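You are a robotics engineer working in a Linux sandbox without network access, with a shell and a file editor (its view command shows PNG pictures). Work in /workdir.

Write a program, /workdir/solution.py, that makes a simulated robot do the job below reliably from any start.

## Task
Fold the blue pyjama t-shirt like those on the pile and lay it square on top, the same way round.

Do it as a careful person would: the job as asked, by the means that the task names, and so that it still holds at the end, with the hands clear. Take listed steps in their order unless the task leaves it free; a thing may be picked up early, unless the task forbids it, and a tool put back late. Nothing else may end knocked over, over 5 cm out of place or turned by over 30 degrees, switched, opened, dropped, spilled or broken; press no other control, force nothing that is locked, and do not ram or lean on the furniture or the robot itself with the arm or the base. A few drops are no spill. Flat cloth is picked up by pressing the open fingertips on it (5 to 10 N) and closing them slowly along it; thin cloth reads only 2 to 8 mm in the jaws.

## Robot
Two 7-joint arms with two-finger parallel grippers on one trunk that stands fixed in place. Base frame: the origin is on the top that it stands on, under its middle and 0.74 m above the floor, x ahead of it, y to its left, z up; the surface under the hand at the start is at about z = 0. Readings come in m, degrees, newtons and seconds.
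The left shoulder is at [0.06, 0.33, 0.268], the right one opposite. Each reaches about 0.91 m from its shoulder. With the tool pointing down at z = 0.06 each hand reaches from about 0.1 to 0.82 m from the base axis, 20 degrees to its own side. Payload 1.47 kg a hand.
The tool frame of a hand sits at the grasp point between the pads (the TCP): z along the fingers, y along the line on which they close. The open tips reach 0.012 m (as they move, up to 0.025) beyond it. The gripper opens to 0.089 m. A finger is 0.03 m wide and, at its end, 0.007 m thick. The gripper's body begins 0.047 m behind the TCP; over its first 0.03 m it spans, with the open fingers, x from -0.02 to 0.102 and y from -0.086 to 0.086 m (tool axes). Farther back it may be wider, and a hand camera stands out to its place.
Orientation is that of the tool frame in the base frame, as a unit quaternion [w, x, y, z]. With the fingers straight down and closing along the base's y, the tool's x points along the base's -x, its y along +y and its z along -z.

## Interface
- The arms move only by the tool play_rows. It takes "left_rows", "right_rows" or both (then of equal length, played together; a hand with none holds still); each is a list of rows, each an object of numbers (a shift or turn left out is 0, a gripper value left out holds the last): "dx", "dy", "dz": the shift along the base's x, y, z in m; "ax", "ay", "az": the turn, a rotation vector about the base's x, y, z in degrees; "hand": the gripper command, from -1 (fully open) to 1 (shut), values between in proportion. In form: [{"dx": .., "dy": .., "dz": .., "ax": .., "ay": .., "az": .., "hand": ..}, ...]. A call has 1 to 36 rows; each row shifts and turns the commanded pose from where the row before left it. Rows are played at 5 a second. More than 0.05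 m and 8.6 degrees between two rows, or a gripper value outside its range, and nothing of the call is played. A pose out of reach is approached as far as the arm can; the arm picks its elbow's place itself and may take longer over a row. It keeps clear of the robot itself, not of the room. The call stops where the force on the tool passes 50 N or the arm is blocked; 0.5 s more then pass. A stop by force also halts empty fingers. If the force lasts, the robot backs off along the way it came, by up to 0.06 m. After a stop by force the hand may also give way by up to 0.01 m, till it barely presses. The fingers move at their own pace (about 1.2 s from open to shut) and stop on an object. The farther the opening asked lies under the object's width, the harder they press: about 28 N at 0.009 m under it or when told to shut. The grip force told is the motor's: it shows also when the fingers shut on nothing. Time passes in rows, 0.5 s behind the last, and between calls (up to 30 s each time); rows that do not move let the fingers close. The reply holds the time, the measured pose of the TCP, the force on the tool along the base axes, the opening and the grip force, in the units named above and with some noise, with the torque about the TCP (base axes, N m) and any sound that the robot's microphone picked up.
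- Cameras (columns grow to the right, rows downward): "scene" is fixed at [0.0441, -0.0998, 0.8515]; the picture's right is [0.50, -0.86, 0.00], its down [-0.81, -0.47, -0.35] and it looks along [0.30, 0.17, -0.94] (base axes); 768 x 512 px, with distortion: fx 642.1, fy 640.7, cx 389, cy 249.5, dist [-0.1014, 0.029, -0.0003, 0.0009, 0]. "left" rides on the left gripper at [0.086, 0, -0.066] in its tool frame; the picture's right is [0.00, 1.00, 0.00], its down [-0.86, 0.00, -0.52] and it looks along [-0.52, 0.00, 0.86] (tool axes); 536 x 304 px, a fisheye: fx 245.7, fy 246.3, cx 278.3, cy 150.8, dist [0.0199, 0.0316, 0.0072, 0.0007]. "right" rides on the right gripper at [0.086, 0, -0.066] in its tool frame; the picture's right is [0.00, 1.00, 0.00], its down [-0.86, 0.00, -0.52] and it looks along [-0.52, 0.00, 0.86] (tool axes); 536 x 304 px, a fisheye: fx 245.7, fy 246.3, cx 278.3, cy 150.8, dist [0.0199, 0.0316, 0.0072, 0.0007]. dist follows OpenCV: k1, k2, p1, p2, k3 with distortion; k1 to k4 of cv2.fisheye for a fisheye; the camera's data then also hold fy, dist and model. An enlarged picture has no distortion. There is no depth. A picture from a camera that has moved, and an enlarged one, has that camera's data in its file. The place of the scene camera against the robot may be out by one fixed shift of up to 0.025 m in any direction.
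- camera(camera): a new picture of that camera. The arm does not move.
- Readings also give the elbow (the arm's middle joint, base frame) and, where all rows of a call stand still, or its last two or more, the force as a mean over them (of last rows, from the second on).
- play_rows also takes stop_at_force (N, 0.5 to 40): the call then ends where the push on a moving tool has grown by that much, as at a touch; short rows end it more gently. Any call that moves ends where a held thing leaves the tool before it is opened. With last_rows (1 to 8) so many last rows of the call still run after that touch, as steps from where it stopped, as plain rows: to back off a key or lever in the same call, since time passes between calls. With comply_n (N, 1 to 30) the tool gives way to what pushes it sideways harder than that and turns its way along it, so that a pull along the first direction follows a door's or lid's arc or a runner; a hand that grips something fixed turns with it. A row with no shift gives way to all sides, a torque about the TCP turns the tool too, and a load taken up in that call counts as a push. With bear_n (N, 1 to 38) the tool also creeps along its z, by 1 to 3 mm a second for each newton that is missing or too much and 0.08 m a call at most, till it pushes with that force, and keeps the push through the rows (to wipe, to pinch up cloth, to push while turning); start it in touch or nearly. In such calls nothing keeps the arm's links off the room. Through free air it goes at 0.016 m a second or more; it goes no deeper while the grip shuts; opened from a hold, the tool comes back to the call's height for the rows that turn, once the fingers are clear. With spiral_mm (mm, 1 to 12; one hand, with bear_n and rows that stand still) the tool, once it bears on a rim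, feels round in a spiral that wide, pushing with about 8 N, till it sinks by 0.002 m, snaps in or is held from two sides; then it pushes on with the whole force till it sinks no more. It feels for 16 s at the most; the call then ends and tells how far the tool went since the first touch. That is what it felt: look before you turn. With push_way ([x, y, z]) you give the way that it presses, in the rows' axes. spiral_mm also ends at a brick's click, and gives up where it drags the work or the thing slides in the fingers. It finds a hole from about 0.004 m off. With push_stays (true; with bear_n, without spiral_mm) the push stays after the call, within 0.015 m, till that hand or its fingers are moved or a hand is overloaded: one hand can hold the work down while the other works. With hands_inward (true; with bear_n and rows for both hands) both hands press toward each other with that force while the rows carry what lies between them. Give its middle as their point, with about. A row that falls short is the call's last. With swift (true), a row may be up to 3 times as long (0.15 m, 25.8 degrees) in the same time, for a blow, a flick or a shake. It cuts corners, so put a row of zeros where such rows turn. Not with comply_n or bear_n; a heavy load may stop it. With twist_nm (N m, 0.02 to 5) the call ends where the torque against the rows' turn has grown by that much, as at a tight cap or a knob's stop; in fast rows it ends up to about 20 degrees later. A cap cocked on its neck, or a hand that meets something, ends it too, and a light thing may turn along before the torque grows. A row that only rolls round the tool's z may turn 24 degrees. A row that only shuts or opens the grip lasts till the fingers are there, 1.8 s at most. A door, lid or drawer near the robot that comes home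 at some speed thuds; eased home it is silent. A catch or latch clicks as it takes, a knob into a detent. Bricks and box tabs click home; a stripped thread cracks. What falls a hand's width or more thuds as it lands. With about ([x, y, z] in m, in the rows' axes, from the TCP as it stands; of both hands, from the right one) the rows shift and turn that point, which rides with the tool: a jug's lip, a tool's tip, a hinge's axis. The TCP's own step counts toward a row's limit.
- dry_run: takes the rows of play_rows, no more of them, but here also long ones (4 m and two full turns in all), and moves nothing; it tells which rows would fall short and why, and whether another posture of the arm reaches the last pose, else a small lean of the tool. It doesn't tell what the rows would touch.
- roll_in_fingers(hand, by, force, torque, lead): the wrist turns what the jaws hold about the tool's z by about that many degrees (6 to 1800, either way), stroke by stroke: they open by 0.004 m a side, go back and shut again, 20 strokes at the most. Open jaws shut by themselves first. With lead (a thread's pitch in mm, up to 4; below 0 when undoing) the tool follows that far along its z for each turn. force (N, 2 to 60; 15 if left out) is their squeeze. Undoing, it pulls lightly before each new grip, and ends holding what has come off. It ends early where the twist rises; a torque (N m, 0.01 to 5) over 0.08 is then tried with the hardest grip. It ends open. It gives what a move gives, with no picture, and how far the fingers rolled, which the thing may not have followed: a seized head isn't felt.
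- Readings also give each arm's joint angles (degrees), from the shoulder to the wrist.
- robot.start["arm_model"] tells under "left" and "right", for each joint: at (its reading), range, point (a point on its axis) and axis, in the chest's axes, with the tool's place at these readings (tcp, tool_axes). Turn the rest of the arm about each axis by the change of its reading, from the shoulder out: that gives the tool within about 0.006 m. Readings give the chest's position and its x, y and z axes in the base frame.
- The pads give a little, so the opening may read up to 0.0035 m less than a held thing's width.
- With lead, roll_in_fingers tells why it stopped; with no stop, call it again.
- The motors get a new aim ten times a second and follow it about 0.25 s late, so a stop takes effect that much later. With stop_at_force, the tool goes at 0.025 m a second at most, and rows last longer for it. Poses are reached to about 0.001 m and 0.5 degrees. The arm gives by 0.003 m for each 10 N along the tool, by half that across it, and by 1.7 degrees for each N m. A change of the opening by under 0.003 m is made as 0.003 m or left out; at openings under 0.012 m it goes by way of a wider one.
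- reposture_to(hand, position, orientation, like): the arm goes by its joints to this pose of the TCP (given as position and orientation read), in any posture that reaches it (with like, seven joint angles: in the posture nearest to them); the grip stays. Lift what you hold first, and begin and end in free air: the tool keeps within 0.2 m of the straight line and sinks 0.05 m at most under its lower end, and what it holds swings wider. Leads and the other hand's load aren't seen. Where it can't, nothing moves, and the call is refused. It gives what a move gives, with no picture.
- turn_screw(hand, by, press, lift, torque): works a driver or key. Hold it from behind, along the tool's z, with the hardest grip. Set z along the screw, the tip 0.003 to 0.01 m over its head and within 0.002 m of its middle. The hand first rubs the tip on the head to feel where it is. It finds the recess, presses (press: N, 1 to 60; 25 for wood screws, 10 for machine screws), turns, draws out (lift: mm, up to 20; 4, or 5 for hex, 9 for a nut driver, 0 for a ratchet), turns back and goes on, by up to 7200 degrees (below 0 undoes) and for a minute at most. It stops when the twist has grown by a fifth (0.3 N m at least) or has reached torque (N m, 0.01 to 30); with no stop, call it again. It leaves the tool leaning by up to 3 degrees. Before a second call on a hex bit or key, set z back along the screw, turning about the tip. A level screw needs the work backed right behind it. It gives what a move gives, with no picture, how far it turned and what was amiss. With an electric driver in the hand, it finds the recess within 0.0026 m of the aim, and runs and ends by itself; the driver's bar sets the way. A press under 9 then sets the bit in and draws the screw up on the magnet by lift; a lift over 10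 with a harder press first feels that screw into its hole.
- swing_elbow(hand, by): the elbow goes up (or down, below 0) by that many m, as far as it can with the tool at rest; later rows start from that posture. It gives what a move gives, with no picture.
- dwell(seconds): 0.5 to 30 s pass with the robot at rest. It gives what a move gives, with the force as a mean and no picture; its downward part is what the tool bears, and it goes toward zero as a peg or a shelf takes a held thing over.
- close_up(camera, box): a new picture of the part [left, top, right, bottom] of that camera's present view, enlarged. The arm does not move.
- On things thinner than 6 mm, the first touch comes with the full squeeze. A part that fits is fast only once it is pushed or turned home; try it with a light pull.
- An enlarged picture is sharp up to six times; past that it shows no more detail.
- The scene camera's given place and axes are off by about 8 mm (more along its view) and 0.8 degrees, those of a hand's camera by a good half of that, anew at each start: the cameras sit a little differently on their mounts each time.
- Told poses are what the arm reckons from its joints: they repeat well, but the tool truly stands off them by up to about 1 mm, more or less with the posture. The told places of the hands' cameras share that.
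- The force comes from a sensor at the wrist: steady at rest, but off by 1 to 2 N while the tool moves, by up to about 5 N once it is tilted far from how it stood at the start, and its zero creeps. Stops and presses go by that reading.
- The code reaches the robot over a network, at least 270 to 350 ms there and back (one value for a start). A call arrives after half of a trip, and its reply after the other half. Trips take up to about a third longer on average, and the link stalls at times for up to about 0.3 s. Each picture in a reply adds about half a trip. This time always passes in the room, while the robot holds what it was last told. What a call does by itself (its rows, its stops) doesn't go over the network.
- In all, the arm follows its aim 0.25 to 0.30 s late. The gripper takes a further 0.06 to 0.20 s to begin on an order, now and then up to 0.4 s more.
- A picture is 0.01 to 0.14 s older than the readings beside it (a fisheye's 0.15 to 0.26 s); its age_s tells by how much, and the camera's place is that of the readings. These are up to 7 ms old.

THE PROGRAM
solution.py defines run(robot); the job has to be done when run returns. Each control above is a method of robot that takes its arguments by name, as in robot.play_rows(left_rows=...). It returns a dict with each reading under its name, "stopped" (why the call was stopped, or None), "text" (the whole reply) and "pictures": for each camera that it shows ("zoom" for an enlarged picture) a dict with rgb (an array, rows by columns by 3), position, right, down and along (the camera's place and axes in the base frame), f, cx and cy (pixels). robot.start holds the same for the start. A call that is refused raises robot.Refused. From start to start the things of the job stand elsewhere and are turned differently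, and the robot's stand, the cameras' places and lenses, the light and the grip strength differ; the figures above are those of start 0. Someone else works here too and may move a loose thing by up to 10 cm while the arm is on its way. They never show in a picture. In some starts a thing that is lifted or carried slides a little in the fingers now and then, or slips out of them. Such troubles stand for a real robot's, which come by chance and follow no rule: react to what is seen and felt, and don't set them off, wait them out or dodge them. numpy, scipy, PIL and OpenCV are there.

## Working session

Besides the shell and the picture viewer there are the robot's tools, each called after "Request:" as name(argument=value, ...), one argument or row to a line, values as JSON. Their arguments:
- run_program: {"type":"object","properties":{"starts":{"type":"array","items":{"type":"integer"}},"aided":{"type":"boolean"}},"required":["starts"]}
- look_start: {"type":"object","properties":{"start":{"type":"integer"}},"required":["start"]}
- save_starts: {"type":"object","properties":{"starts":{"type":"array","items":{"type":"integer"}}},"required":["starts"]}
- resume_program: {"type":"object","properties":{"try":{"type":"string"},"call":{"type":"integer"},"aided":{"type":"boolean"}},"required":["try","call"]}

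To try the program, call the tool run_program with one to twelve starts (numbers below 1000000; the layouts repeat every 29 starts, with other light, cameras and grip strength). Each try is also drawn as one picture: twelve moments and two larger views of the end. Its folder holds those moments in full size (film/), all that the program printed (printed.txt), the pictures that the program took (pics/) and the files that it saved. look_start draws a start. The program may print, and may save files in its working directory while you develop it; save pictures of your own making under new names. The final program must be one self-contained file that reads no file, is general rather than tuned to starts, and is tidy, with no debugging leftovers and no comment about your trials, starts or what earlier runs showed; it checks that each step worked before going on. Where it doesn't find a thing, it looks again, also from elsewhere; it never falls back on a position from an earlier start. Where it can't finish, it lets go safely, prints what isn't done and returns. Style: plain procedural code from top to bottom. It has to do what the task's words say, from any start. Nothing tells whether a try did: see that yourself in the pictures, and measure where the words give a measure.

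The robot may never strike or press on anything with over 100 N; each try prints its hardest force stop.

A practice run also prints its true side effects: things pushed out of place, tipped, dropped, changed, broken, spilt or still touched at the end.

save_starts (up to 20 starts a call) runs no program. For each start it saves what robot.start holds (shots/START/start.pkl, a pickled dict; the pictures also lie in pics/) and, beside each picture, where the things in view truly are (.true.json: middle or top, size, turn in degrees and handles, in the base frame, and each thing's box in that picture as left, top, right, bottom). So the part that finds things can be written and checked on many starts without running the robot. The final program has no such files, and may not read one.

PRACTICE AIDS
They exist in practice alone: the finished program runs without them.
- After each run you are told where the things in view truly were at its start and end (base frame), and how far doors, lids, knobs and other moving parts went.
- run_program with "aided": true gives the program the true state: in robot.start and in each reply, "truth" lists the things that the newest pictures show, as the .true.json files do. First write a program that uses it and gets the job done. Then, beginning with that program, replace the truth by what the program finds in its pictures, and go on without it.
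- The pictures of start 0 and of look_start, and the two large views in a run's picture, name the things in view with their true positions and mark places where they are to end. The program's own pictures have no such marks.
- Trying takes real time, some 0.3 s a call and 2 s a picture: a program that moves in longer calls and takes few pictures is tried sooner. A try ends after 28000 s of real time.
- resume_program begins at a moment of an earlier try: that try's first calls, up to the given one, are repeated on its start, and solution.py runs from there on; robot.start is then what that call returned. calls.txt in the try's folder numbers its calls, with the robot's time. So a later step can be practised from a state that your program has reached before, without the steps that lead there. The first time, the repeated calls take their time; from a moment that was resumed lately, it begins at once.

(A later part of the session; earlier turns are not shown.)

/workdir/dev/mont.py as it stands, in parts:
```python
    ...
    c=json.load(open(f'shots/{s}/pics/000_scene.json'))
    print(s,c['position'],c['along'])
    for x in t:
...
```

View /workdir/dev/m0.png

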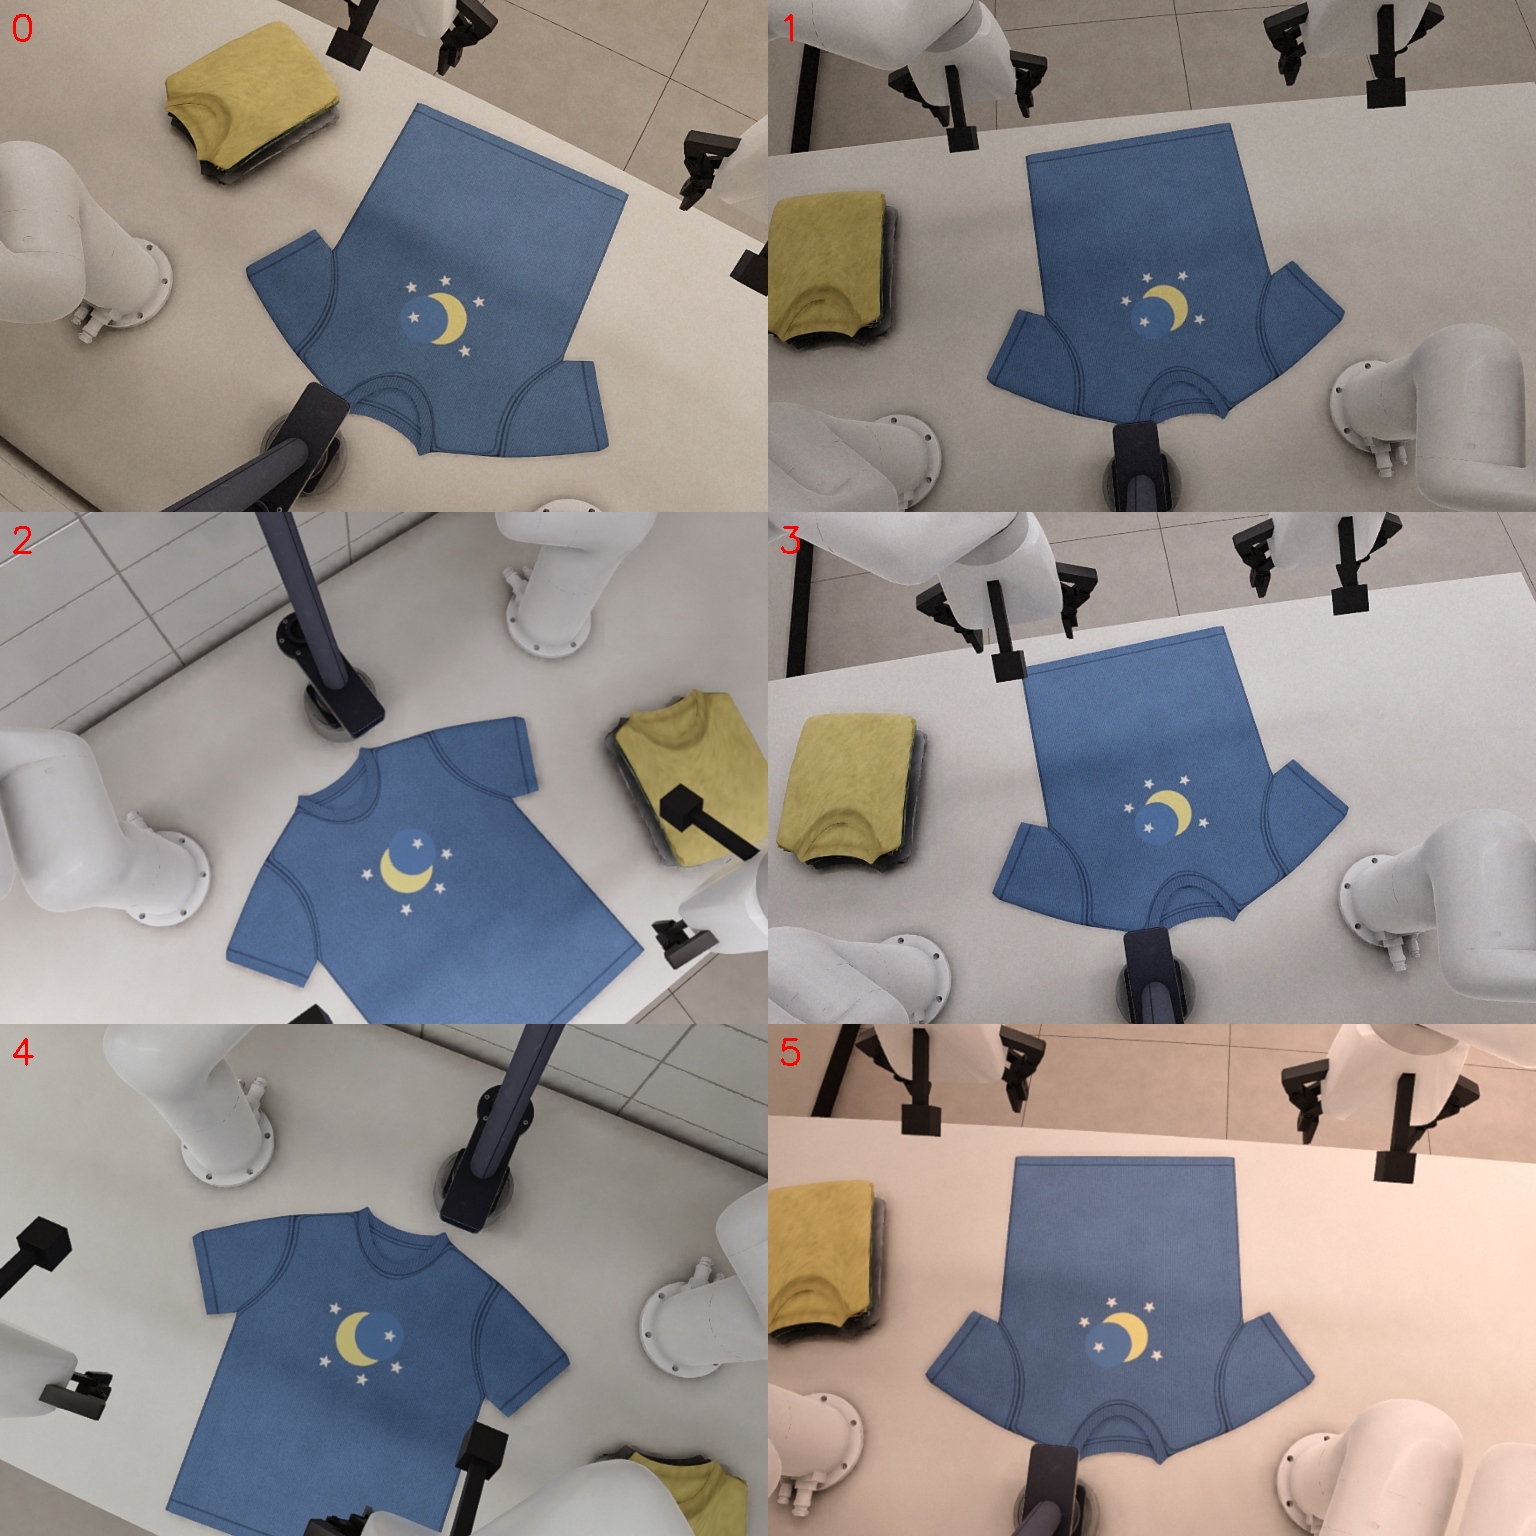

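View /workdir/dev/m6.png

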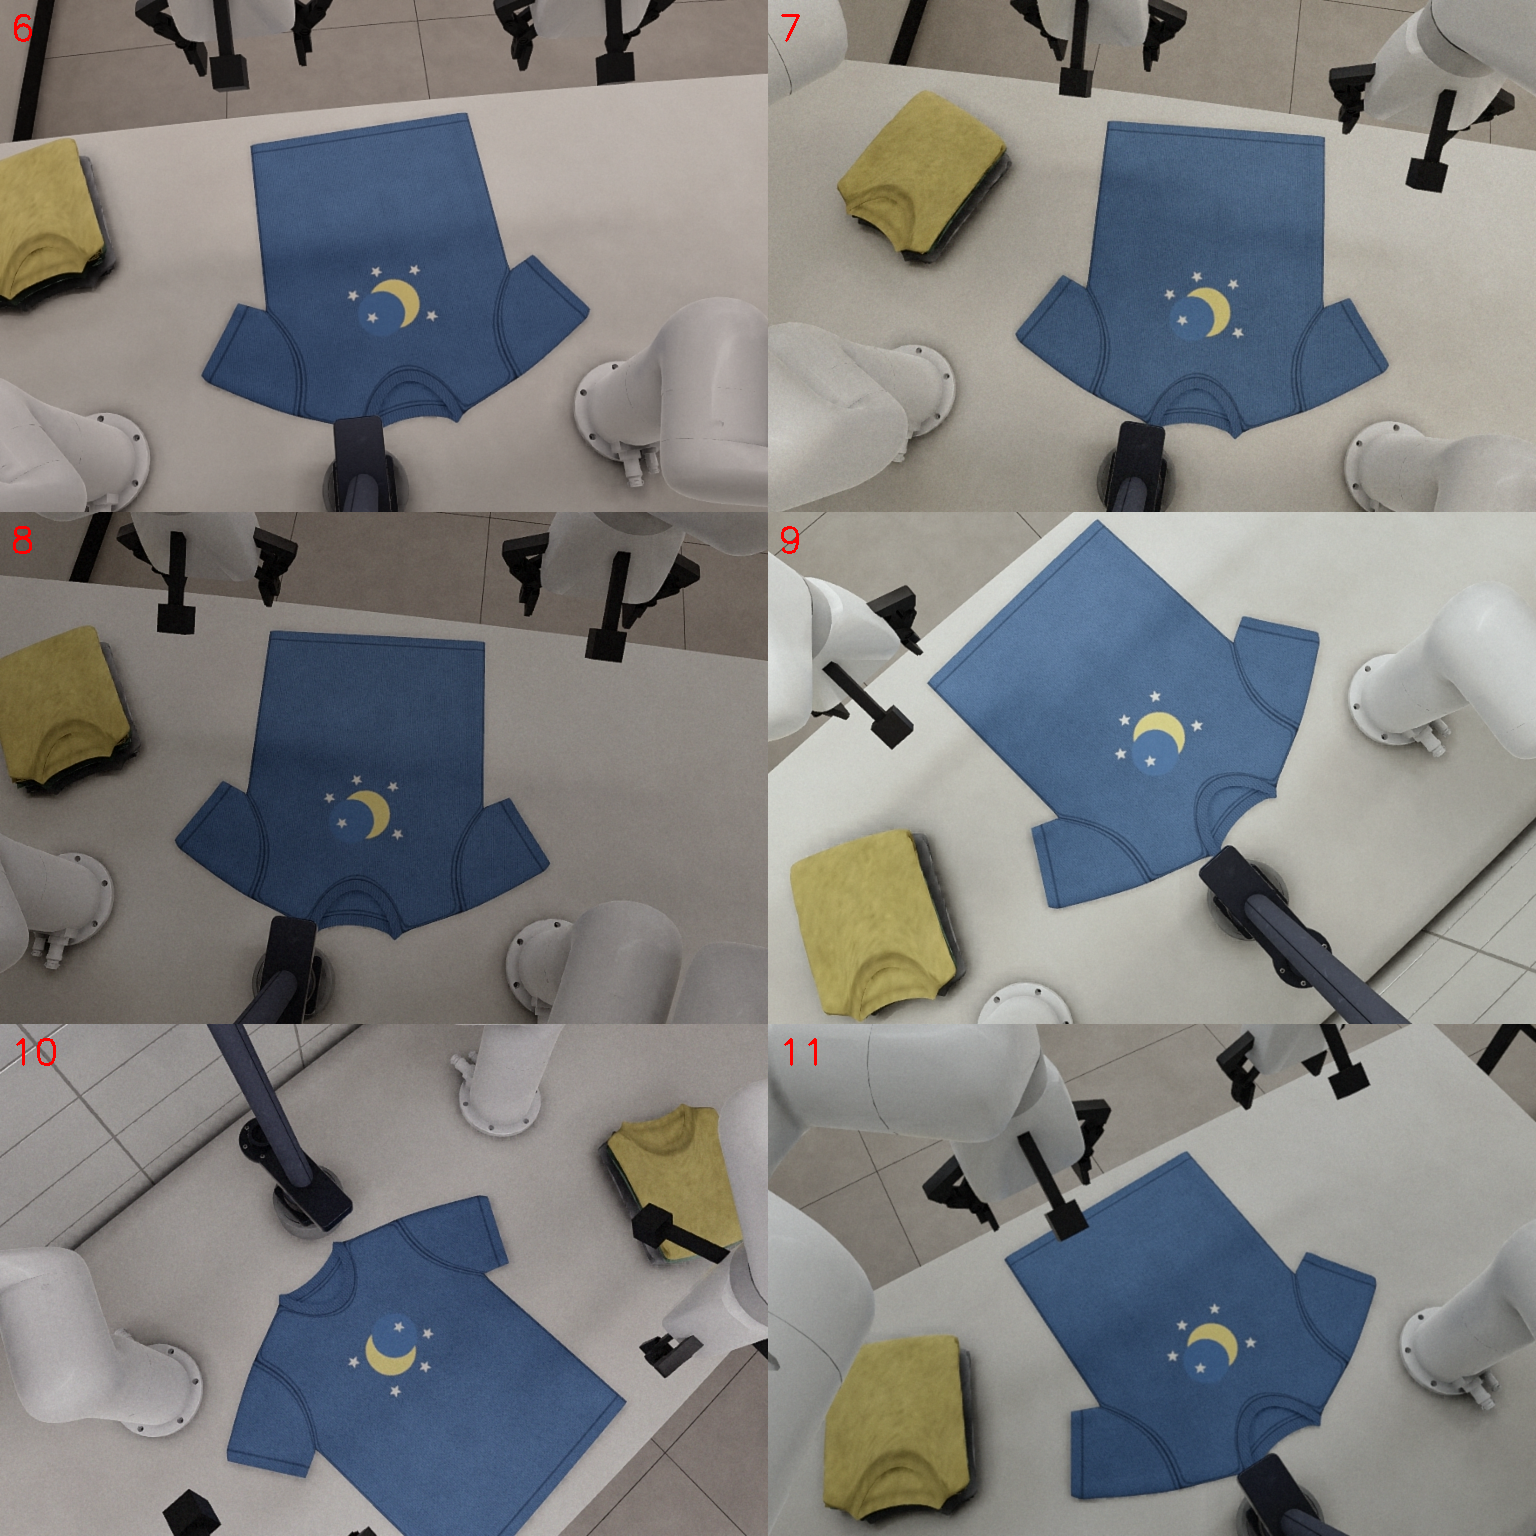

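```bash
cd /workdir; cat > dev/lib.py <<'E'
import math
import numpy as np
import cv2
from scipy.spatial.transform import Rotation as Rot

def project(pic, pts):
    d = np.asarray(pts, float) - np.asarray(pic['position'])
    x, y, z = d @ np.asarray(pic['right']), d @ np.asarray(pic['down']), d @ np.asarray(pic['along'])
    front = z > 1e-3
    z = np.where(front, z, 1e-3)
    x, y = x / z, y / z
    k = pic.get('dist')
    if k is not None and pic.get('model') == 'fisheye':
        r = np.maximum(np.hypot(x, y), 1e-9)
        t = np.arctan(r)
        s = t * (1 + k[0]*t**2 + k[1]*t**4 + k[2]*t**6 + k[3]*t**8) / r
        x, y = x * s, y * s
    elif k is not None:
        r2 = np.minimum(x*x + y*y, 1.5)
        s = 1 + k[0]*r2 + k[1]*r2**2 + k[4]*r2**3
        x, y = x*s + 2*k[2]*x*y + k[3]*(r2 + 2*x*x), y*s + k[2]*(r2 + 2*y*y) + 2*k[3]*x*y
    u = pic['f'] * x + pic['cx']
    v = pic.get('fy', pic['f']) * y + pic['cy']
    return np.where(front, u, -1e4), np.where(front, v, -1e4)

def topview(pic, z=0.0, x0=-0.1, x1=0.62, y0=-0.5, y1=0.62, res=0.001):
    xs = np.arange(x1, x0, -res); ys = np.arange(y1, y0, -res)
    X, Y = np.meshgrid(xs, ys, indexing='ij')
    u, v = project(pic, np.stack([X, Y, np.full_like(X, z)], -1))
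    return cv2.remap(pic['rgb'], u.astype(np.float32), v.astype(np.float32), cv2.INTER_LINEAR)

def grid(im, x1=0.62, y1=0.62, res=0.001, step=0.1):
    im = im.copy()
    for x in np.arange(-1, 1, step):
        r = int(round((x1-x)/res))
        if 0 <= r < im.shape[0]:
            im[r, ::4] = (255, 0, 0); cv2.putText(im, '%.2f' % x, (2, r-2), 0, 0.4, (255, 0, 0), 1)
    for y in np.arange(-1, 1, step):
        c = int(round((y1-y)/res))
        if 0 <= c < im.shape[1]:
            im[::4, c] = (255, 0, 0); cv2.putText(im, '%.2f' % y, (c+2, 12), 0, 0.4, (255, 0, 0), 1)
    return im

def loadpic(path):
    import json
    p = json.load(open(path[:-4] + '.json'))
    p['rgb'] = cv2.imread(path)[..., ::-1].copy()
    return p
def save(path, rgb):
    cv2.imwrite(path, rgb[..., ::-1])
E
cat > dev/t1.py <<'E'
import sys; sys.path.insert(0,'dev')
from lib import *
p=loadpic('shots/9/pics/000_scene.png')
save('dev/o.png',grid(topview(p,z=0.002)))
E
python3 dev/t1.py
```

```text
(no output)
```

View /workdir/dev/o.png

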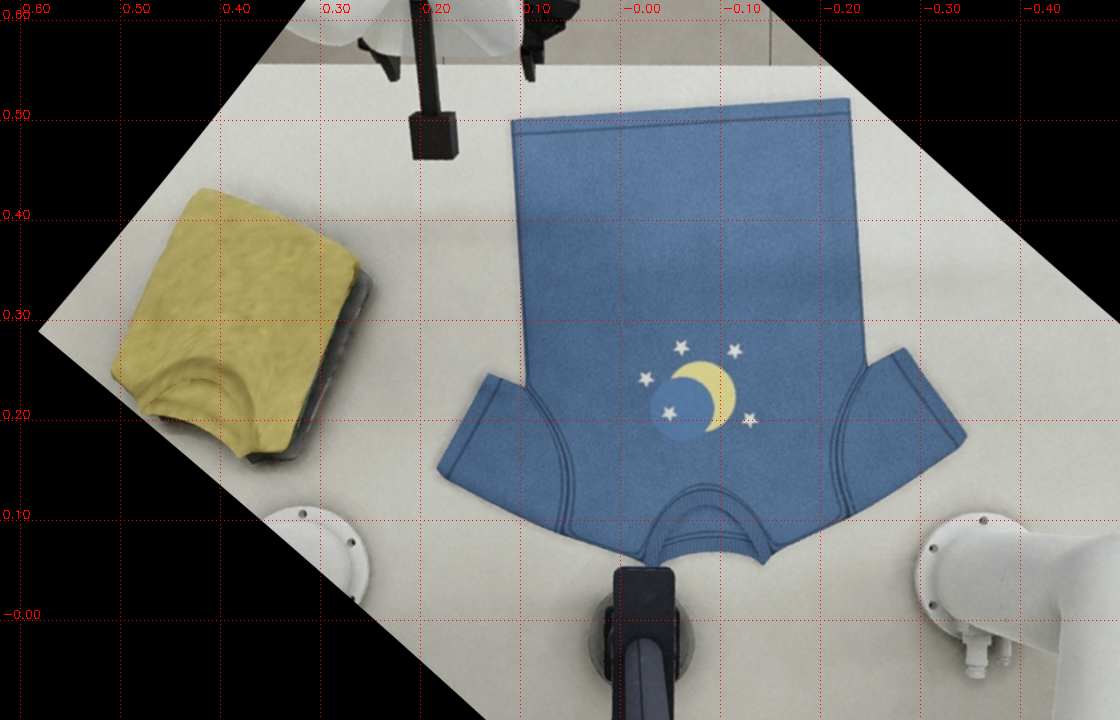

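```bash
cd /workdir; cat > dev/mot.py <<'E'

OPEN = 0.089
S = {}

def tool(phi, tilt=0.0, tilt_dir=0.0):
    """Fingers down, camera side toward heading phi; then the fingers lean by tilt toward heading tilt_dir."""
    p = math.radians(phi)
    x = np.array([math.cos(p), math.sin(p), 0]); z = np.array([0, 0, -1.0])
    R = Rot.from_matrix(np.stack([x, np.cross(z, x), z], 1))
    t = math.radians(tilt_dir)
    return Rot.from_rotvec(math.radians(tilt) * np.array([math.sin(t), -math.cos(t), 0])) * R

def pos(h): return np.array(S['r'][h + '_position'], float)
def ori(h):
    w, x, y, z = S['r'][h + '_orientation']
    return Rot.from_quat([x, y, z, w])
def grip(w): return float(np.clip(1 - 2 * w / OPEN, -1, 1))

def rows_to(p0, R0, way):
    rows = []
    for p, R, w in way:
        d = np.asarray(p) - p0; a = np.degrees((R * R0.inv()).as_rotvec())
        r = dict(dx=float(d[0]), dy=float(d[1]), dz=float(d[2]), ax=float(a[0]), ay=float(a[1]), az=float(a[2]))
        if w is not None: r['hand'] = grip(w)
        rows.append(r); p0, R0 = np.asarray(p, float), R
    return rows

def status(tag=''):
    r = S['r']
    print(tag, 't=%.1f' % r['clock'], 'stopped', r['stopped'], *['| %s p %s F %s w %.4f' % (h[0], r[h+'_position'], r[h+'_force'], r[h+'_gripper_width']) for h in ('left', 'right')])

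def play(rows, **kw):
    n = len(next(iter(rows.values())))
    for i in range(0, n, 36):
        S['r'] = S['robot'].play_rows(**{h + '_rows': r[i:i+36] for h, r in rows.items()}, **kw)
        if S['r']['stopped']:
            print('STOP', S['r']['stopped']); return False
    return True

def path(keys, step=0.04, turn=8.0, **kw):
    """keys: hand -> list of (p, R or None, w or None); all hands pass their keys together."""
    cur = {h: (pos(h), ori(h)) for h in keys}
    ways = {h: [] for h in keys}
    for k in range(len(next(iter(keys.values())))):
        n = 1; seg = {}
        for h in keys:
            p, R, w = keys[h][k]
            p = cur[h][0] if p is None else np.asarray(p, float); R = cur[h][1] if R is None else R
            rv = (R * cur[h][1].inv()).as_rotvec()
            n = max(n, math.ceil(np.linalg.norm(p - cur[h][0]) / step - 1e-6), math.ceil(np.degrees(np.linalg.norm(rv)) / turn - 1e-6))
            seg[h] = (p, R, rv, w)
        for h in keys:
            p, R, rv, w = seg[h]
            for i in range(1, n + 1):
                ways[h].append((cur[h][0] + (p - cur[h][0]) * i / n, Rot.from_rotvec(rv * i / n) * cur[h][1], w))
            cur[h] = (p, R)
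    rows = {h: rows_to(pos(h), ori(h), ways[h]) for h in keys}
    if kw.pop('dry', False):
        return S['robot'].dry_run(**{h + '_rows': r for h, r in rows.items()})
    return play(rows, **kw)

def still(hands, n, w0=None, w1=None, **kw):
    rows = [dict(dx=0.0) if w0 is None else dict(hand=grip(w0 + (w1 - w0) * (i + 1) / n)) for i in range(n)]
    return play({h: list(rows) for h in hands}, **kw)

def snap(cam, name=None):
    r = S['robot'].camera(camera=cam)
    p = r['pictures'][cam]
    if name: cv2.imwrite(name + '.png', p['rgb'][..., ::-1])
    return p
E
cat > dev/e1.py <<'E'

def run(robot):
    S['robot'] = robot; S['r'] = robot.start
    # left hand turns its camera away from the robot
    print(path({'left': [((0.38, 0.15, 0.25), tool(-90), None), ((0.38, 0.15, 0.25), tool(4), None)],
                'right': [((0.38, -0.26, 0.25), tool(90), None), ((0.38, -0.26, 0.25), tool(4), None)]}))
    print(S['r']['text']); print(S['r']['pictures'].keys())
    for h in ('left', 'right'):
        for p in [(0.11, 0.03), (0.125, -0.16), (0.49, 0.06), (0.50, -0.13), (0.14, 0.03)]:
            other = 'left' if h == 'right' else 'right'
            try:
                r = path({h: [((0.3, p[1], 0.15), None, None), ((p[0], p[1], 0.15), None, None), ((p[0], p[1], 0.015), None, None)]}, step=0.05, dry=True)
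                print(h, p, r['text'])
            except robot.Refused as e:
                print(h, p, 'refused', e)
    path({'left': [((0.48, 0.15, 0.15), None, 0.05), ((0.48, 0.06, 0.04), None, 0.05)], 'right': [((0.3, -0.4, 0.25), None, None)] * 2})
    status('above')
    still(['left'], 8, bear_n=7); print(S['r']['text'])
    snap('left')
    still(['left'], 15, 0.05, 0.0, bear_n=7); print(S['r']['text'])
    snap('left')
    path({'left': [(pos('left') + (0, 0, 0.05), None, None)]}, step=0.01); status('up')
    snap('left'); snap('scene')
    path({'left': [(pos('left') + (0, -0.03, 0.08), None, None)]}, step=0.01); status('up')
    snap('left'); snap('scene')
    path({'right': [((0.6, -0.2, 0.2), tool(4), None), ((0.65, -0.12, 0.1), tool(170, 40, 170), None)]}); status('look')
    snap('right')
E
cat > dev/mk.sh <<'E'
#!/bin/bash
cd /workdir; cat dev/lib.py dev/mot.py "$@" > solution.py; python3 -m py_compile solution.py
E
chmod +x dev/mk.sh; dev/mk.sh dev/e1.py
```

```text
(no output)
```

Request:
run_program(
  starts=[0],
  aided=true,
)

```text
start 0: the program ran to its end; ended at 35 s after 24 calls; force stops 0; side effects: pj top is still touched; picture: runs/003_start0/film.png
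truly, at the start (base frame, m): blue pyjama t-shirt middle [0.284, -0.05, 0.002], its own corners (two of the hem, then the upper outer ends) [[0.526, -0.2, 0.002], [0.503, 0.132, 0.002], [0.152, 0.193, 0.003], [0.187, -0.31, 0.003]], the middle of its top edge [0.081, -0.065, 0.002], 100% lying open; folded yellow t-shirt middle [0.368, 0.332, 0.052], turned 65.0 degrees; folded green t-shirt middle [0.369, 0.337, 0.031], turned 66.0 degrees; folded grey t-shirt middle [0.362, 0.332, 0.01], turned 64.0 degrees
truly, at the end (base frame, m): blue pyjama t-shirt middle [0.315, -0.039, 0.024], its own corners (two of the hem, then the upper outer ends) [[0.555, -0.132, 0.002], [0.507, 0.031, 0.087], [0.228, 0.192, 0.002], [0.225, -0.287, 0.003]], the middle of its top edge [0.116, -0.043, 0.002], 85% lying open; folded yellow t-shirt middle [0.368, 0.332, 0.052], turned 65.0 degrees; folded green t-shirt middle [0.369, 0.337, 0.031], turned 66.0 degrees; folded grey t-shirt middle [0.362, 0.332, 0.01], turned 64.0 degrees
would meet the other arm; short by 0.007 m and 0.0 degrees; another posture of the arm reaches the last pose)
right (0.5, -0.13) every row is in reach
right (0.14, 0.03) every row is in reach
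above t=11.3 stopped None | l p [0.481, 0.0602, 0.0404] F [-0.3, 0.1, 0.2] w 0.0499 | r p [0.3, -0.3999, 0.2501] F [0.0, 0.1, 0.0] w 0.0887
clock: 13.8
left_position: [0.4814, 0.0597, 0.0249]
left_orientation: [0.0, 0.999, 0.033, 0.002]
left_force: [-1.5, 1.7, 8.1]
left_mean force: [-0.57, 0.63, 3.23]
left_wrist_torque: [0.0, 0.05, -0.01]
left_gripper_width: 0.0505
left_finger_force: 1.2
left_joint angles: [19.4, 25.1, 13.3, 121.6, -10.2, 34.1, 43.8]
left_elbow: [0.2168, 0.2622, 0.5121]
right_position: [0.3, -0.3998, 0.2501]
right_orientation: [0.0, 0.999, 0.034, 0.0]
right_force: [-0.1, 0.2, -0.1]
right_mean force: [-0.08, 0.13, -0.05]
right_wrist_torque: [-0.02, -0.03, -0.01]
right_gripper_width: 0.0887
right_finger_force: 0.0
right_joint angles: [18.9, -52.8, -25.9, 150.2, -20.7, 80.3, 2.2]
right_elbow: [-0.1259, -0.418, 0.4829]
left joints allow a turn about the tool's z of: [250.0, -180.0]
chest position: [0.0, 0.0, 0.268]
chest axes: [[1.0, 0.0, 0.0001], [0.0, 1.0, 0.0], [-0.0001, 0.0, 1.0]]
clock: 20.9
left_position: [0.482, 0.0588, 0.0272]
left_orientation: [0.001, 0.999, 0.035, 0.003]
left_force: [-0.9, 0.5, 8.6]
left_mean force: [-0.4, 0.18, 7.26]
left_wrist_torque: [-0.06, 0.03, 0.01]
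left_gripper_width: 0.0043
left_finger_force: 22.6
left_joint angles: [19.5, 24.9, 13.3, 121.5, -10.1, 34.3, 44.0]
left_elbow: [0.2161, 0.262, 0.5119]
right_position: [0.3, -0.3998, 0.2501]
right_orientation: [0.0, 0.999, 0.034, 0.0]
right_force: [-0.1, 0.1, 0.0]
right_mean force: [-0.05, 0.09, -0.07]
right_wrist_torque: [-0.01, -0.03, -0.01]
right_gripper_width: 0.0887
right_finger_force: 0.0
right_joint angles: [18.9, -52.8, -25.9, 150.2, -20.7, 80.3, 2.2]
right_elbow: [-0.1259, -0.418, 0.4829]
left joints allow a turn about the tool's z of: [250.0, -180.0]
chest position: [0.0, 0.0, 0.268]
chest axes: [[1.0, 0.0, 0.0001], [0.0, 1.0, 0.0], [-0.0001, 0.0, 1.0]]
up t=23.2 stopped None | l p [0.4795, 0.0608, 0.073] F [-0.3, 0.1, -0.1] w 0.0043 | r p [0.3, -0.3998, 0.2501] F [-0.1, 0.1, 0.0] w 0.0887
up t=26.8 stopped None | l p [0.4796, 0.0305, 0.1529] F [0.1, 0.1, -0.2] w 0.0043 | r p [0.3, -0.3998, 0.2501] F [-0.2, 0.0, 0.1] w 0.0887
look t=34.0 stopped None | l p [0.4798, 0.0308, 0.1526] F [0.0, -0.1, -0.2] w 0.0043 | r p [0.637, -0.1388, 0.1229] F [0.1, -0.4, 0.1] w 0.0887
```

```bash
cd /workdir; ls runs/003_start0 runs/003_start0/*/; head -c 4500 runs/003_start0/printed.txt; cat runs/003_start0/calls.txt | cut -c1-200
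```

```text
runs/003_start0:
calls.txt
film
film.png
pics
printed.txt
solution.py

runs/003_start0/film/:
00_0s.png
01_6s.png
02_6s.png
03_11s.png
04_21s.png
05_21s.png
06_24s.png
07_24s.png
08_28s.png
09_34s.png
10_34s.png
11_35s.png

runs/003_start0/pics/:
000_left.json
000_left.png
000_right.json
000_right.png
000_scene.json
000_scene.png
016_left.json
016_left.png
019_left.json
019_left.png
021_left.json
021_left.png
022_scene.json
022_scene.png
024_left.json
024_left.png
025_scene.json
025_scene.png
028_right.json
028_right.png
True
clock: 5.5
left_position: [0.3794, 0.1497, 0.2504]
left_orientation: [0.001, 0.999, 0.035, 0.001]
left_force: [0.0, 0.2, 0.0]
left_wrist_torque: [-0.03, 0.01, -0.01]
left_gripper_width: 0.0887
left_finger_force: 0.1
left_joint angles: [13.5, -21.6, 14.1, 134.0, 5.6, 67.0, 28.4]
left_elbow: [-0.002, 0.3319, 0.5588]
right_position: [0.3799, -0.2603, 0.2497]
right_orientation: [0.001, 0.999, 0.036, -0.001]
right_force: [0.1, 0.0, -0.1]
right_wrist_torque: [0.01, 0.0, -0.01]
right_gripper_width: 0.0887
right_finger_force: 0.0
right_joint angles: [30.3, -29.9, -15.3, 140.1, -8.2, 69.2, 15.8]
right_elbow: [-0.021, -0.394, 0.547]
left joints allow a turn about the tool's z of: [270.0, -200.0]
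right joints allow a turn about the tool's z of: [240.0, -260.0]
chest position: [0.0, 0.0, 0.268]
chest axes: [[1.0, 0.0, 0.0], [0.0, 1.0, 0.0], [0.0, 0.0, 1.0]]
dict_keys([])
left (0.11, 0.03) every row is in reach
left (0.125, -0.16) every row is in reach
left (0.49, 0.06) every row is in reach
left (0.5, -0.13) every row is in reach
left (0.14, 0.03) every row is in reach
right (0.11, 0.03) every row is in reach
right (0.125, -0.16) every row is in reach
right (0.49, 0.06) right hand would fall short: row 8, 9, 10, 11, 12, 13, 14 (row 8: the arm would meet the other arm; short by 0.007 m and 0.0 degrees; another posture of the arm reaches the last pose)
right (0.5, -0.13) every row is in reach
right (0.14, 0.03) every row is in reach
above t=11.3 stopped None | l p [0.481, 0.0602, 0.0404] F [-0.3, 0.1, 0.2] w 0.0499 | r p [0.3, -0.3999, 0.2501] F [0.0, 0.1, 0.0] w 0.0887
clock: 13.8
left_position: [0.4814, 0.0597, 0.0249]
left_orientation: [0.0, 0.999, 0.033, 0.002]
left_force: [-1.5, 1.7, 8.1]
left_mean force: [-0.57, 0.63, 3.23]
left_wrist_torque: [0.0, 0.05, -0.01]
left_gripper_width: 0.0505
left_finger_force: 1.2
left_joint angles: [19.4, 25.1, 13.3, 121.6, -10.2, 34.1, 43.8]
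left_elbow: [0.2168, 0.2622, 0.5121]
right_position: [0.3, -0.3998, 0.2501]
right_orientation: [0.0, 0.999, 0.034, 0.0]
right_force: [-0.1, 0.2, -0.1]
right_mean force: [-0.08, 0.13, -0.05]
right_wrist_torque: [-0.02, -0.03, -0.01]
right_gripper_width: 0.0887
right_finger_force: 0.0
right_joint angles: [18.9, -52.8, -25.9, 150.2, -20.7, 80.3, 2.2]
right_elbow: [-0.1259, -0.418, 0.4829]
left joints allow a turn about the tool's z of: [250.0, -180.0]
chest position: [0.0, 0.0, 0.268]
chest axes: [[1.0, 0.0, 0.0001], [0.0, 1.0, 0.0], [-0.0001, 0.0, 1.0]]
clock: 20.9
left_position: [0.482, 0.0588, 0.0272]
left_orientation: [0.001, 0.999, 0.035, 0.003]
left_force: [-0.9, 0.5, 8.6]
left_mean force: [-0.4, 0.18, 7.26]
left_wrist_torque: [-0.06, 0.03, 0.01]
left_gripper_width: 0.0043
left_finger_force: 22.6
left_joint angles: [19.5, 24.9, 13.3, 121.5, -10.1, 34.3, 44.0]
left_elbow: [0.2161, 0.262, 0.5119]
right_position: [0.3, -0.3998, 0.2501]
right_orientation: [0.0, 0.999, 0.034, 0.0]
right_force: [-0.1, 0.1, 0.0]
right_mean force: [-0.05, 0.09, -0.07]
right_wrist_torque: [-0.01, -0.03, -0.01]
right_gripper_width: 0.0887
right_finger_force: 0.0
right_joint angles: [18.9, -52.8, -25.9, 150.2, -20.7, 80.3, 2.2]
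right_elbow: [-0.1259, -0.418, 0.4829]
left joints allow a turn about the tool's z of: [250.0, -180.0]
chest position: [0.0, 0.0, 0.268]
chest axes: [[1.0, 0.0, 0.0001], [0.0, 1.0, 0.0], [-0.0001, 0.0, 1.0]]
up t=23.2 stopped None | l p [0.4795, 0.0608, 0.073] F [-0.3, 0.1, -0.1] w 0.0043 | r p [0.3, -0.3998, 0.2501] F [-0.1, 0.1, 0.0] w 0.0887
up t=26.8 stopped None | l p [0.4796, 0.0305, 0.1529] F [0.1, 0.1, -0.2] w 0.0043 | r p [0.3, -0.3998, 0.2501] F [-0.2, 0.0, 0.1] w 0.0887
look t=34.0 stopped None | l p [0.4798, 0.0308, 0.1526] F [0.0, -0.1, -0.2] w 0.0043 | r p [0.637, -0.1388, 0.1229] F [0.1, -0.4, 0.1] w 0.0887
1 5.5 s play_rows
2 5.8 s dry_run
3 6.2 s dry_run
4 6.5 s dry_run
5 6.8 s dry_run
6 7.1 s dry_run
7 7.4 s dry_run
8 7.7 s dry_run
9 8.0 s dry_run
10 8.3 s dry_run
11 8.7 s dry_run
12 11.3 s play_rows
13 13.8 s play_rows
14 14.1 s camera
15 20.9 s play_rows
16 21.2 s camera
17 23.2 s play_rows
18 23.5 s camera
19 24.0 s camera
20 26.8 s play_rows
21 27.1 s camera
22 27.6 s camera
23 34.0 s play_rows
24 34.4 s camera
```

View /workdir/runs/003_start0/film.png

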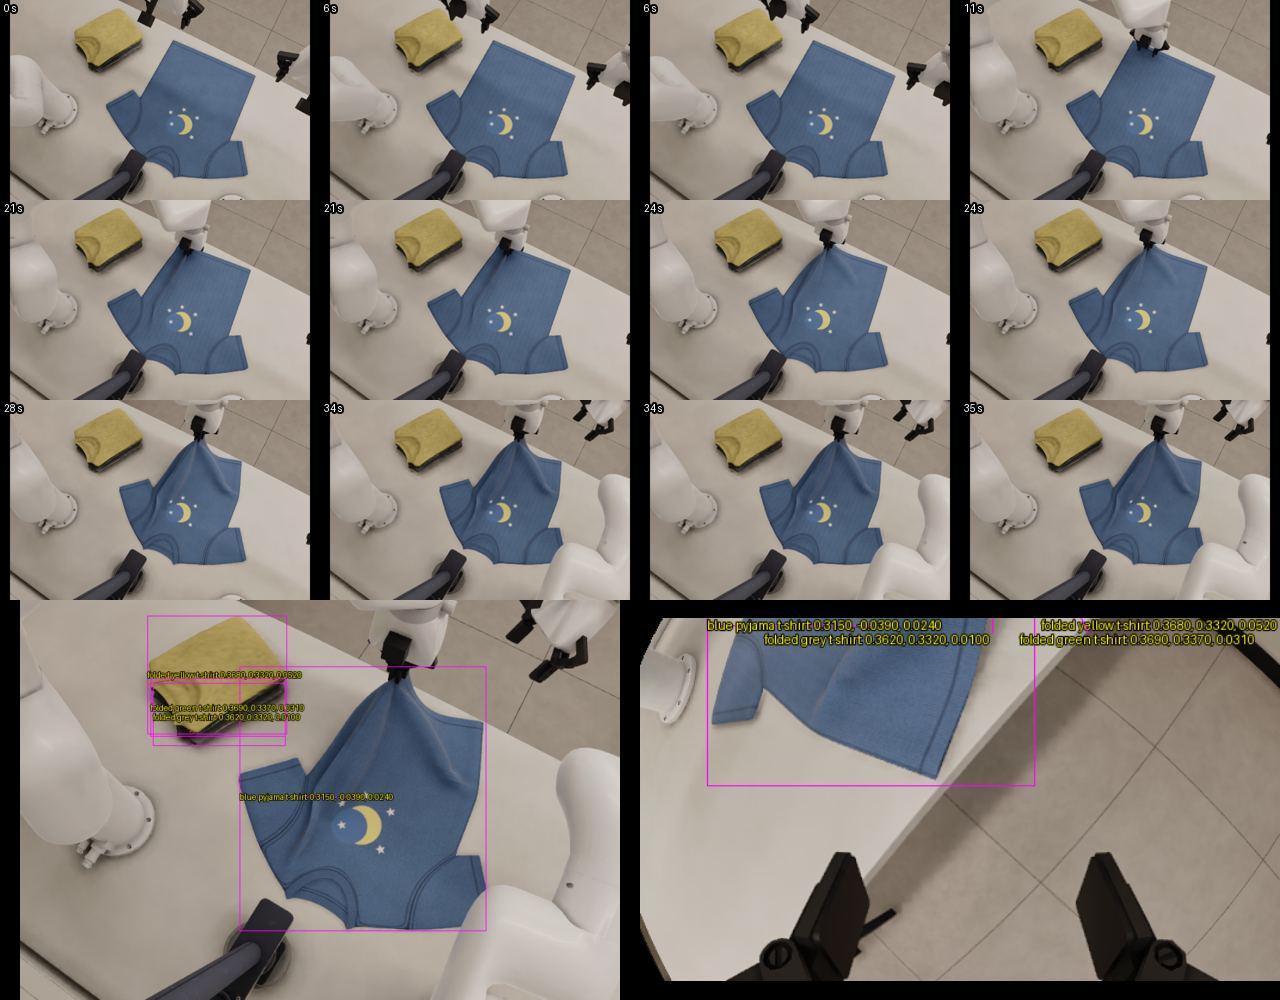

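```bash
cd /workdir; cat > dev/cat.py <<'E'
import sys,cv2,numpy as np
# cat.py out ncols scale files...
out,n,sc=sys.argv[1],int(sys.argv[2]),float(sys.argv[3]); ims=[]
for f in sys.argv[4:]:
    im=cv2.imread(f); im=cv2.resize(im,None,fx=sc,fy=sc,interpolation=cv2.INTER_AREA if sc<1 else cv2.INTER_CUBIC)
    cv2.putText(im,f.split('/')[-1][:-4],(4,14),0,0.5,(0,0,255),1); ims.append(im)
H=max(i.shape[0] for i in ims); W=max(i.shape[1] for i in ims)
ims=[cv2.copyMakeBorder(i,0,H-i.shape[0],0,W-i.shape[1],0) for i in ims]
while len(ims)%n: ims.append(np.zeros_like(ims[0]))
cv2.imwrite(out,np.vstack([np.hstack(ims[i:i+n]) for i in range(0,len(ims),n)]))
E
python3 dev/cat.py dev/o.png 2 1 runs/003_start0/pics/0{16,19,21,24}_left.png
```

```text
(no output)
```

View /workdir/dev/o.png

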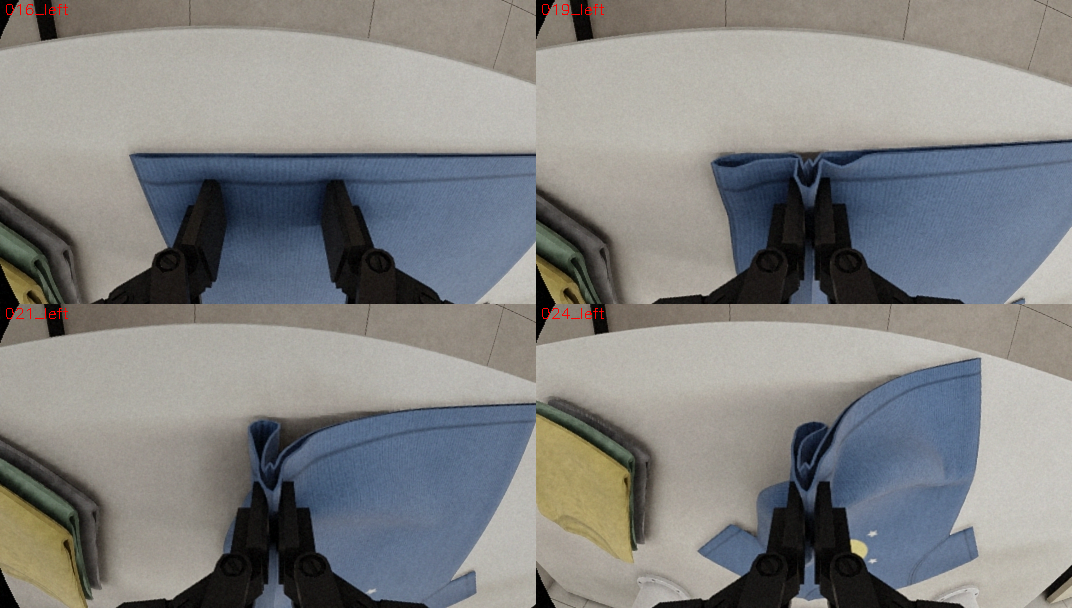

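```bash
cd /workdir
cat > dev/e2.py <<'E'

H = np.array([0.5145, -0.034, 0]); A = np.array([0.9975, 0.071, 0]); B = np.array([-0.071, 0.9975, 0]); Z = np.array([0, 0, 1.0])
def truth(tag):
    r = S['robot'].camera(camera='scene')
    for t in r.get('truth', []):
        if 'blue' in t['name']:
            print(tag, {k: v for k, v in t.items() if k not in ('name', 'box', 'corners')})
            if 'own_corners' in t: print('   shirt frame', [(round((np.array(c) - H) @ A, 3), round((np.array(c) - H) @ B, 3)) for c in t['own_corners'] + [t['neck']]])

def park():
    path({'left': [(np.r_[pos('left')[:2], 0.22], None, None), ((0.35, 0.3, 0.3), tool(4), None)], 'right': [(np.r_[pos('right')[:2], 0.22], None, None), ((0.35, -0.45, 0.3), tool(4), None)]}, step=0.05)

def sidefold(side, lat, w=0.04, lift=0.15, drag=0.02):
    hem, sh = ('left', 'right') if side > 0 else ('right', 'left')
    P = {hem: H - 0.02 * A + lat * B, sh: H - 0.403 * A + lat * B}
    R = tool(4)
    path({h: [(P[h] + 0.15 * Z, R, w), (P[h] + 0.035 * Z, R, w)] for h in P}, step=0.05); status('above')
    still(P, 6, bear_n=7); status('touch')
    still(P, 10, w, 0.0, bear_n=7); status('shut')
    out = side * B
    def at(d, z): return {h: (P[h] - d * out + z * Z, None, None) for h in P}
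    def go(pts, **kw): path({h: [at(*p)[h] for p in pts] for h in P}, **kw)
    go([(0.01, 0.045)], step=0.01)
    go([(lift * 0.95, lift + 0.025)], step=0.015); status('top'); truth('top'); snap(hem); snap(sh)
    go([(lift * 0.45, lift * 0.5 + 0.025)], step=0.012); truth('half'); snap(hem); snap(sh)
    go([(-0.0, 0.042), (-drag, 0.036)], step=0.012); status('down'); truth('down'); snap(hem); snap(sh)
    still(P, 5, 0.0, 0.04)
    go([(-drag - 0.01, 0.08)], step=0.01); snap(hem); snap(sh)
    park(); truth('folded')

def run(robot):
    S['robot'] = robot; S['r'] = robot.start
    path({'left': [((0.38, 0.15, 0.25), tool(-90), None), ((0.38, 0.15, 0.25), tool(4), None)],
          'right': [((0.38, -0.26, 0.25), tool(90), None), ((0.38, -0.26, 0.25), tool(4), None)]})
    sidefold(1, 0.0945, drag=0.0)
E
dev/mk.sh dev/e2.py
```

```text
(no output)
```

Request:
run_program(
  starts=[7],
  aided=true,
)

```text
start 7: the program ran to its end; ended at 52 s after 23 calls; force stops 0; side effects: none; picture: runs/004_start7/film.png
truly, at the start (base frame, m): blue pyjama t-shirt middle [0.284, -0.05, 0.002], its own corners (two of the hem, then the upper outer ends) [[0.526, -0.2, 0.002], [0.503, 0.132, 0.002], [0.152, 0.193, 0.003], [0.187, -0.31, 0.003]], the middle of its top edge [0.081, -0.065, 0.002], 100% lying open; folded yellow t-shirt middle [0.363, 0.379, 0.052], turned 64.0 degrees; folded green t-shirt middle [0.365, 0.383, 0.031], turned 65.0 degrees; folded grey t-shirt middle [0.358, 0.379, 0.01], turned 62.0 degrees
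truly, at the end (base frame, m): blue pyjama t-shirt middle [0.286, -0.06, 0.005], its own corners (two of the hem, then the upper outer ends) [[0.528, -0.177, 0.002], [0.51, 0.017, 0.002], [0.177, -0.082, 0.001], [0.188, -0.291, 0.003]], the middle of its top edge [0.085, -0.045, 0.002], 79% lying open; folded yellow t-shirt middle [0.363, 0.379, 0.052], turned 64.0 degrees; folded green t-shirt middle [0.365, 0.383, 0.031], turned 65.0 degrees; folded grey t-shirt middle [0.358, 0.379, 0.01], turned 62.0 degrees
above t=9.6 stopped None | l p [0.4869, 0.0595, 0.035] F [0.0, -0.1, 0.0] w 0.0396 | r p [0.1069, 0.0317, 0.0352] F [-0.1, -0.1, 0.1] w 0.0396
touch t=11.6 stopped None | l p [0.4881, 0.0583, 0.0264] F [-1.8, 1.1, 7.5] w 0.0396 | r p [0.1072, 0.0327, 0.0263] F [-0.7, -1.9, 8.3] w 0.0404
shut t=25.9 stopped None | l p [0.4887, 0.0577, 0.0272] F [-0.8, -0.5, 7.0] w 0.0040 | r p [0.1071, 0.0333, 0.0271] F [-0.8, -0.5, 7.0] w 0.0040
top t=31.6 stopped None | l p [0.4989, -0.0834, 0.175] F [-0.4, -0.4, 0.0] w 0.0040 | r p [0.1156, -0.1109, 0.1755] F [0.6, 0.0, -0.2] w 0.0040
top {'centre': [0.29, -0.121, 0.062], 'top_z': 0.162, 'own_corners': [[0.527, -0.182, 0.002], [0.517, -0.068, 0.096], [0.171, -0.089, 0.008], [0.187, -0.291, 0.003]], 'lies_open': 0.4, 'neck': [0.088, -0.108, 0.065]}
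   shirt frame [(np.float64(0.002), np.float64(-0.149)), (np.float64(0.0), np.float64(-0.034)), (np.float64(-0.347), np.float64(-0.03)), (np.float64(-0.345), np.float64(-0.233)), (np.float64(-0.431), np.float64(-0.044))]
half {'centre': [0.287, -0.079, 0.021], 'top_z': 0.087, 'own_corners': [[0.527, -0.181, 0.002], [0.511, 0.007, 0.021], [0.177, -0.082, 0.001], [0.187, -0.291, 0.003]], 'lies_open': 0.61, 'neck': [0.085, -0.045, 0.002]}
   shirt frame [(np.float64(0.002), np.float64(-0.148)), (np.float64(-0.001), np.float64(0.041)), (np.float64(-0.34), np.float64(-0.024)), (np.float64(-0.345), np.float64(-0.233)), (np.float64(-0.429), np.float64(0.02))]
down t=39.8 stopped None | l p [0.4875, 0.0592, 0.0367] F [-0.4, -0.2, 0.2] w 0.0040 | r p [0.1062, 0.0323, 0.0365] F [0.2, -0.1, 0.7] w 0.0040
down {'centre': [0.286, -0.06, 0.005], 'top_z': 0.024, 'own_corners': [[0.528, -0.177, 0.002], [0.511, 0.019, 0.002], [0.177, -0.082, 0.001], [0.188, -0.291, 0.003]], 'lies_open': 0.78, 'neck': [0.085, -0.045, 0.002]}
   shirt frame [(np.float64(0.003), np.float64(-0.144)), (np.float64(0.0), np.float64(0.053)), (np.float64(-0.34), np.float64(-0.024)), (np.float64(-0.344), np.float64(-0.233)), (np.float64(-0.429), np.float64(0.02))]
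folded {'centre': [0.286, -0.06, 0.005], 'top_z': 0.023, 'own_corners': [[0.528, -0.177, 0.002], [0.51, 0.017, 0.002], [0.177, -0.082, 0.001], [0.188, -0.291, 0.003]], 'lies_open': 0.79, 'neck': [0.085, -0.045, 0.002]}
   shirt frame [(np.float64(0.003), np.float64(-0.144)), (np.float64(-0.001), np.float64(0.051)), (np.float64(-0.34), np.float64(-0.024)), (np.float64(-0.344), np.float64(-0.233)), (np.float64(-0.429), np.float64(0.02))]
```

```bash
cd /workdir; d=$(ls -d runs/* | tail -1); echo $d; ls $d/pics | grep png | tr '\n' ' '
```

```text
runs/004_start7
000_left.png 000_right.png 000_scene.png 011_scene.png 012_left.png 013_right.png 015_scene.png 016_left.png 017_right.png 019_scene.png 020_left.png 021_right.png 025_left.png 026_right.png 028_scene.png 
```

```bash
cd /workdir; d=runs/004_start7/pics; python3 dev/cat.py dev/o.png 2 0.9 $d/0{11,15,19,28}_scene.png; python3 dev/cat.py dev/o2.png 2 1 $d/0{12_left,13_right,16_left,17_right,20_left,21_right,25_left,26_right}.png; cat runs/004_start7/calls.txt | tr '\n' ';'
```

```text
1 5.6 s play_rows;2 9.6 s play_rows;3 11.6 s play_rows;4 25.9 s play_rows;5 28.1 s play_rows;6 31.6 s play_rows;7 31.9 s camera;8 32.4 s camera;9 32.9 s camera;10 35.7 s play_rows;11 36.0 s camera;12 36.5 s camera;13 37.0 s camera;14 39.8 s play_rows;15 40.1 s camera;16 40.6 s camera;17 41.1 s camera;18 45.1 s play_rows;19 47.0 s play_rows;20 47.3 s camera;21 47.8 s camera;22 51.8 s play_rows;23 52.1 s camera;
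```

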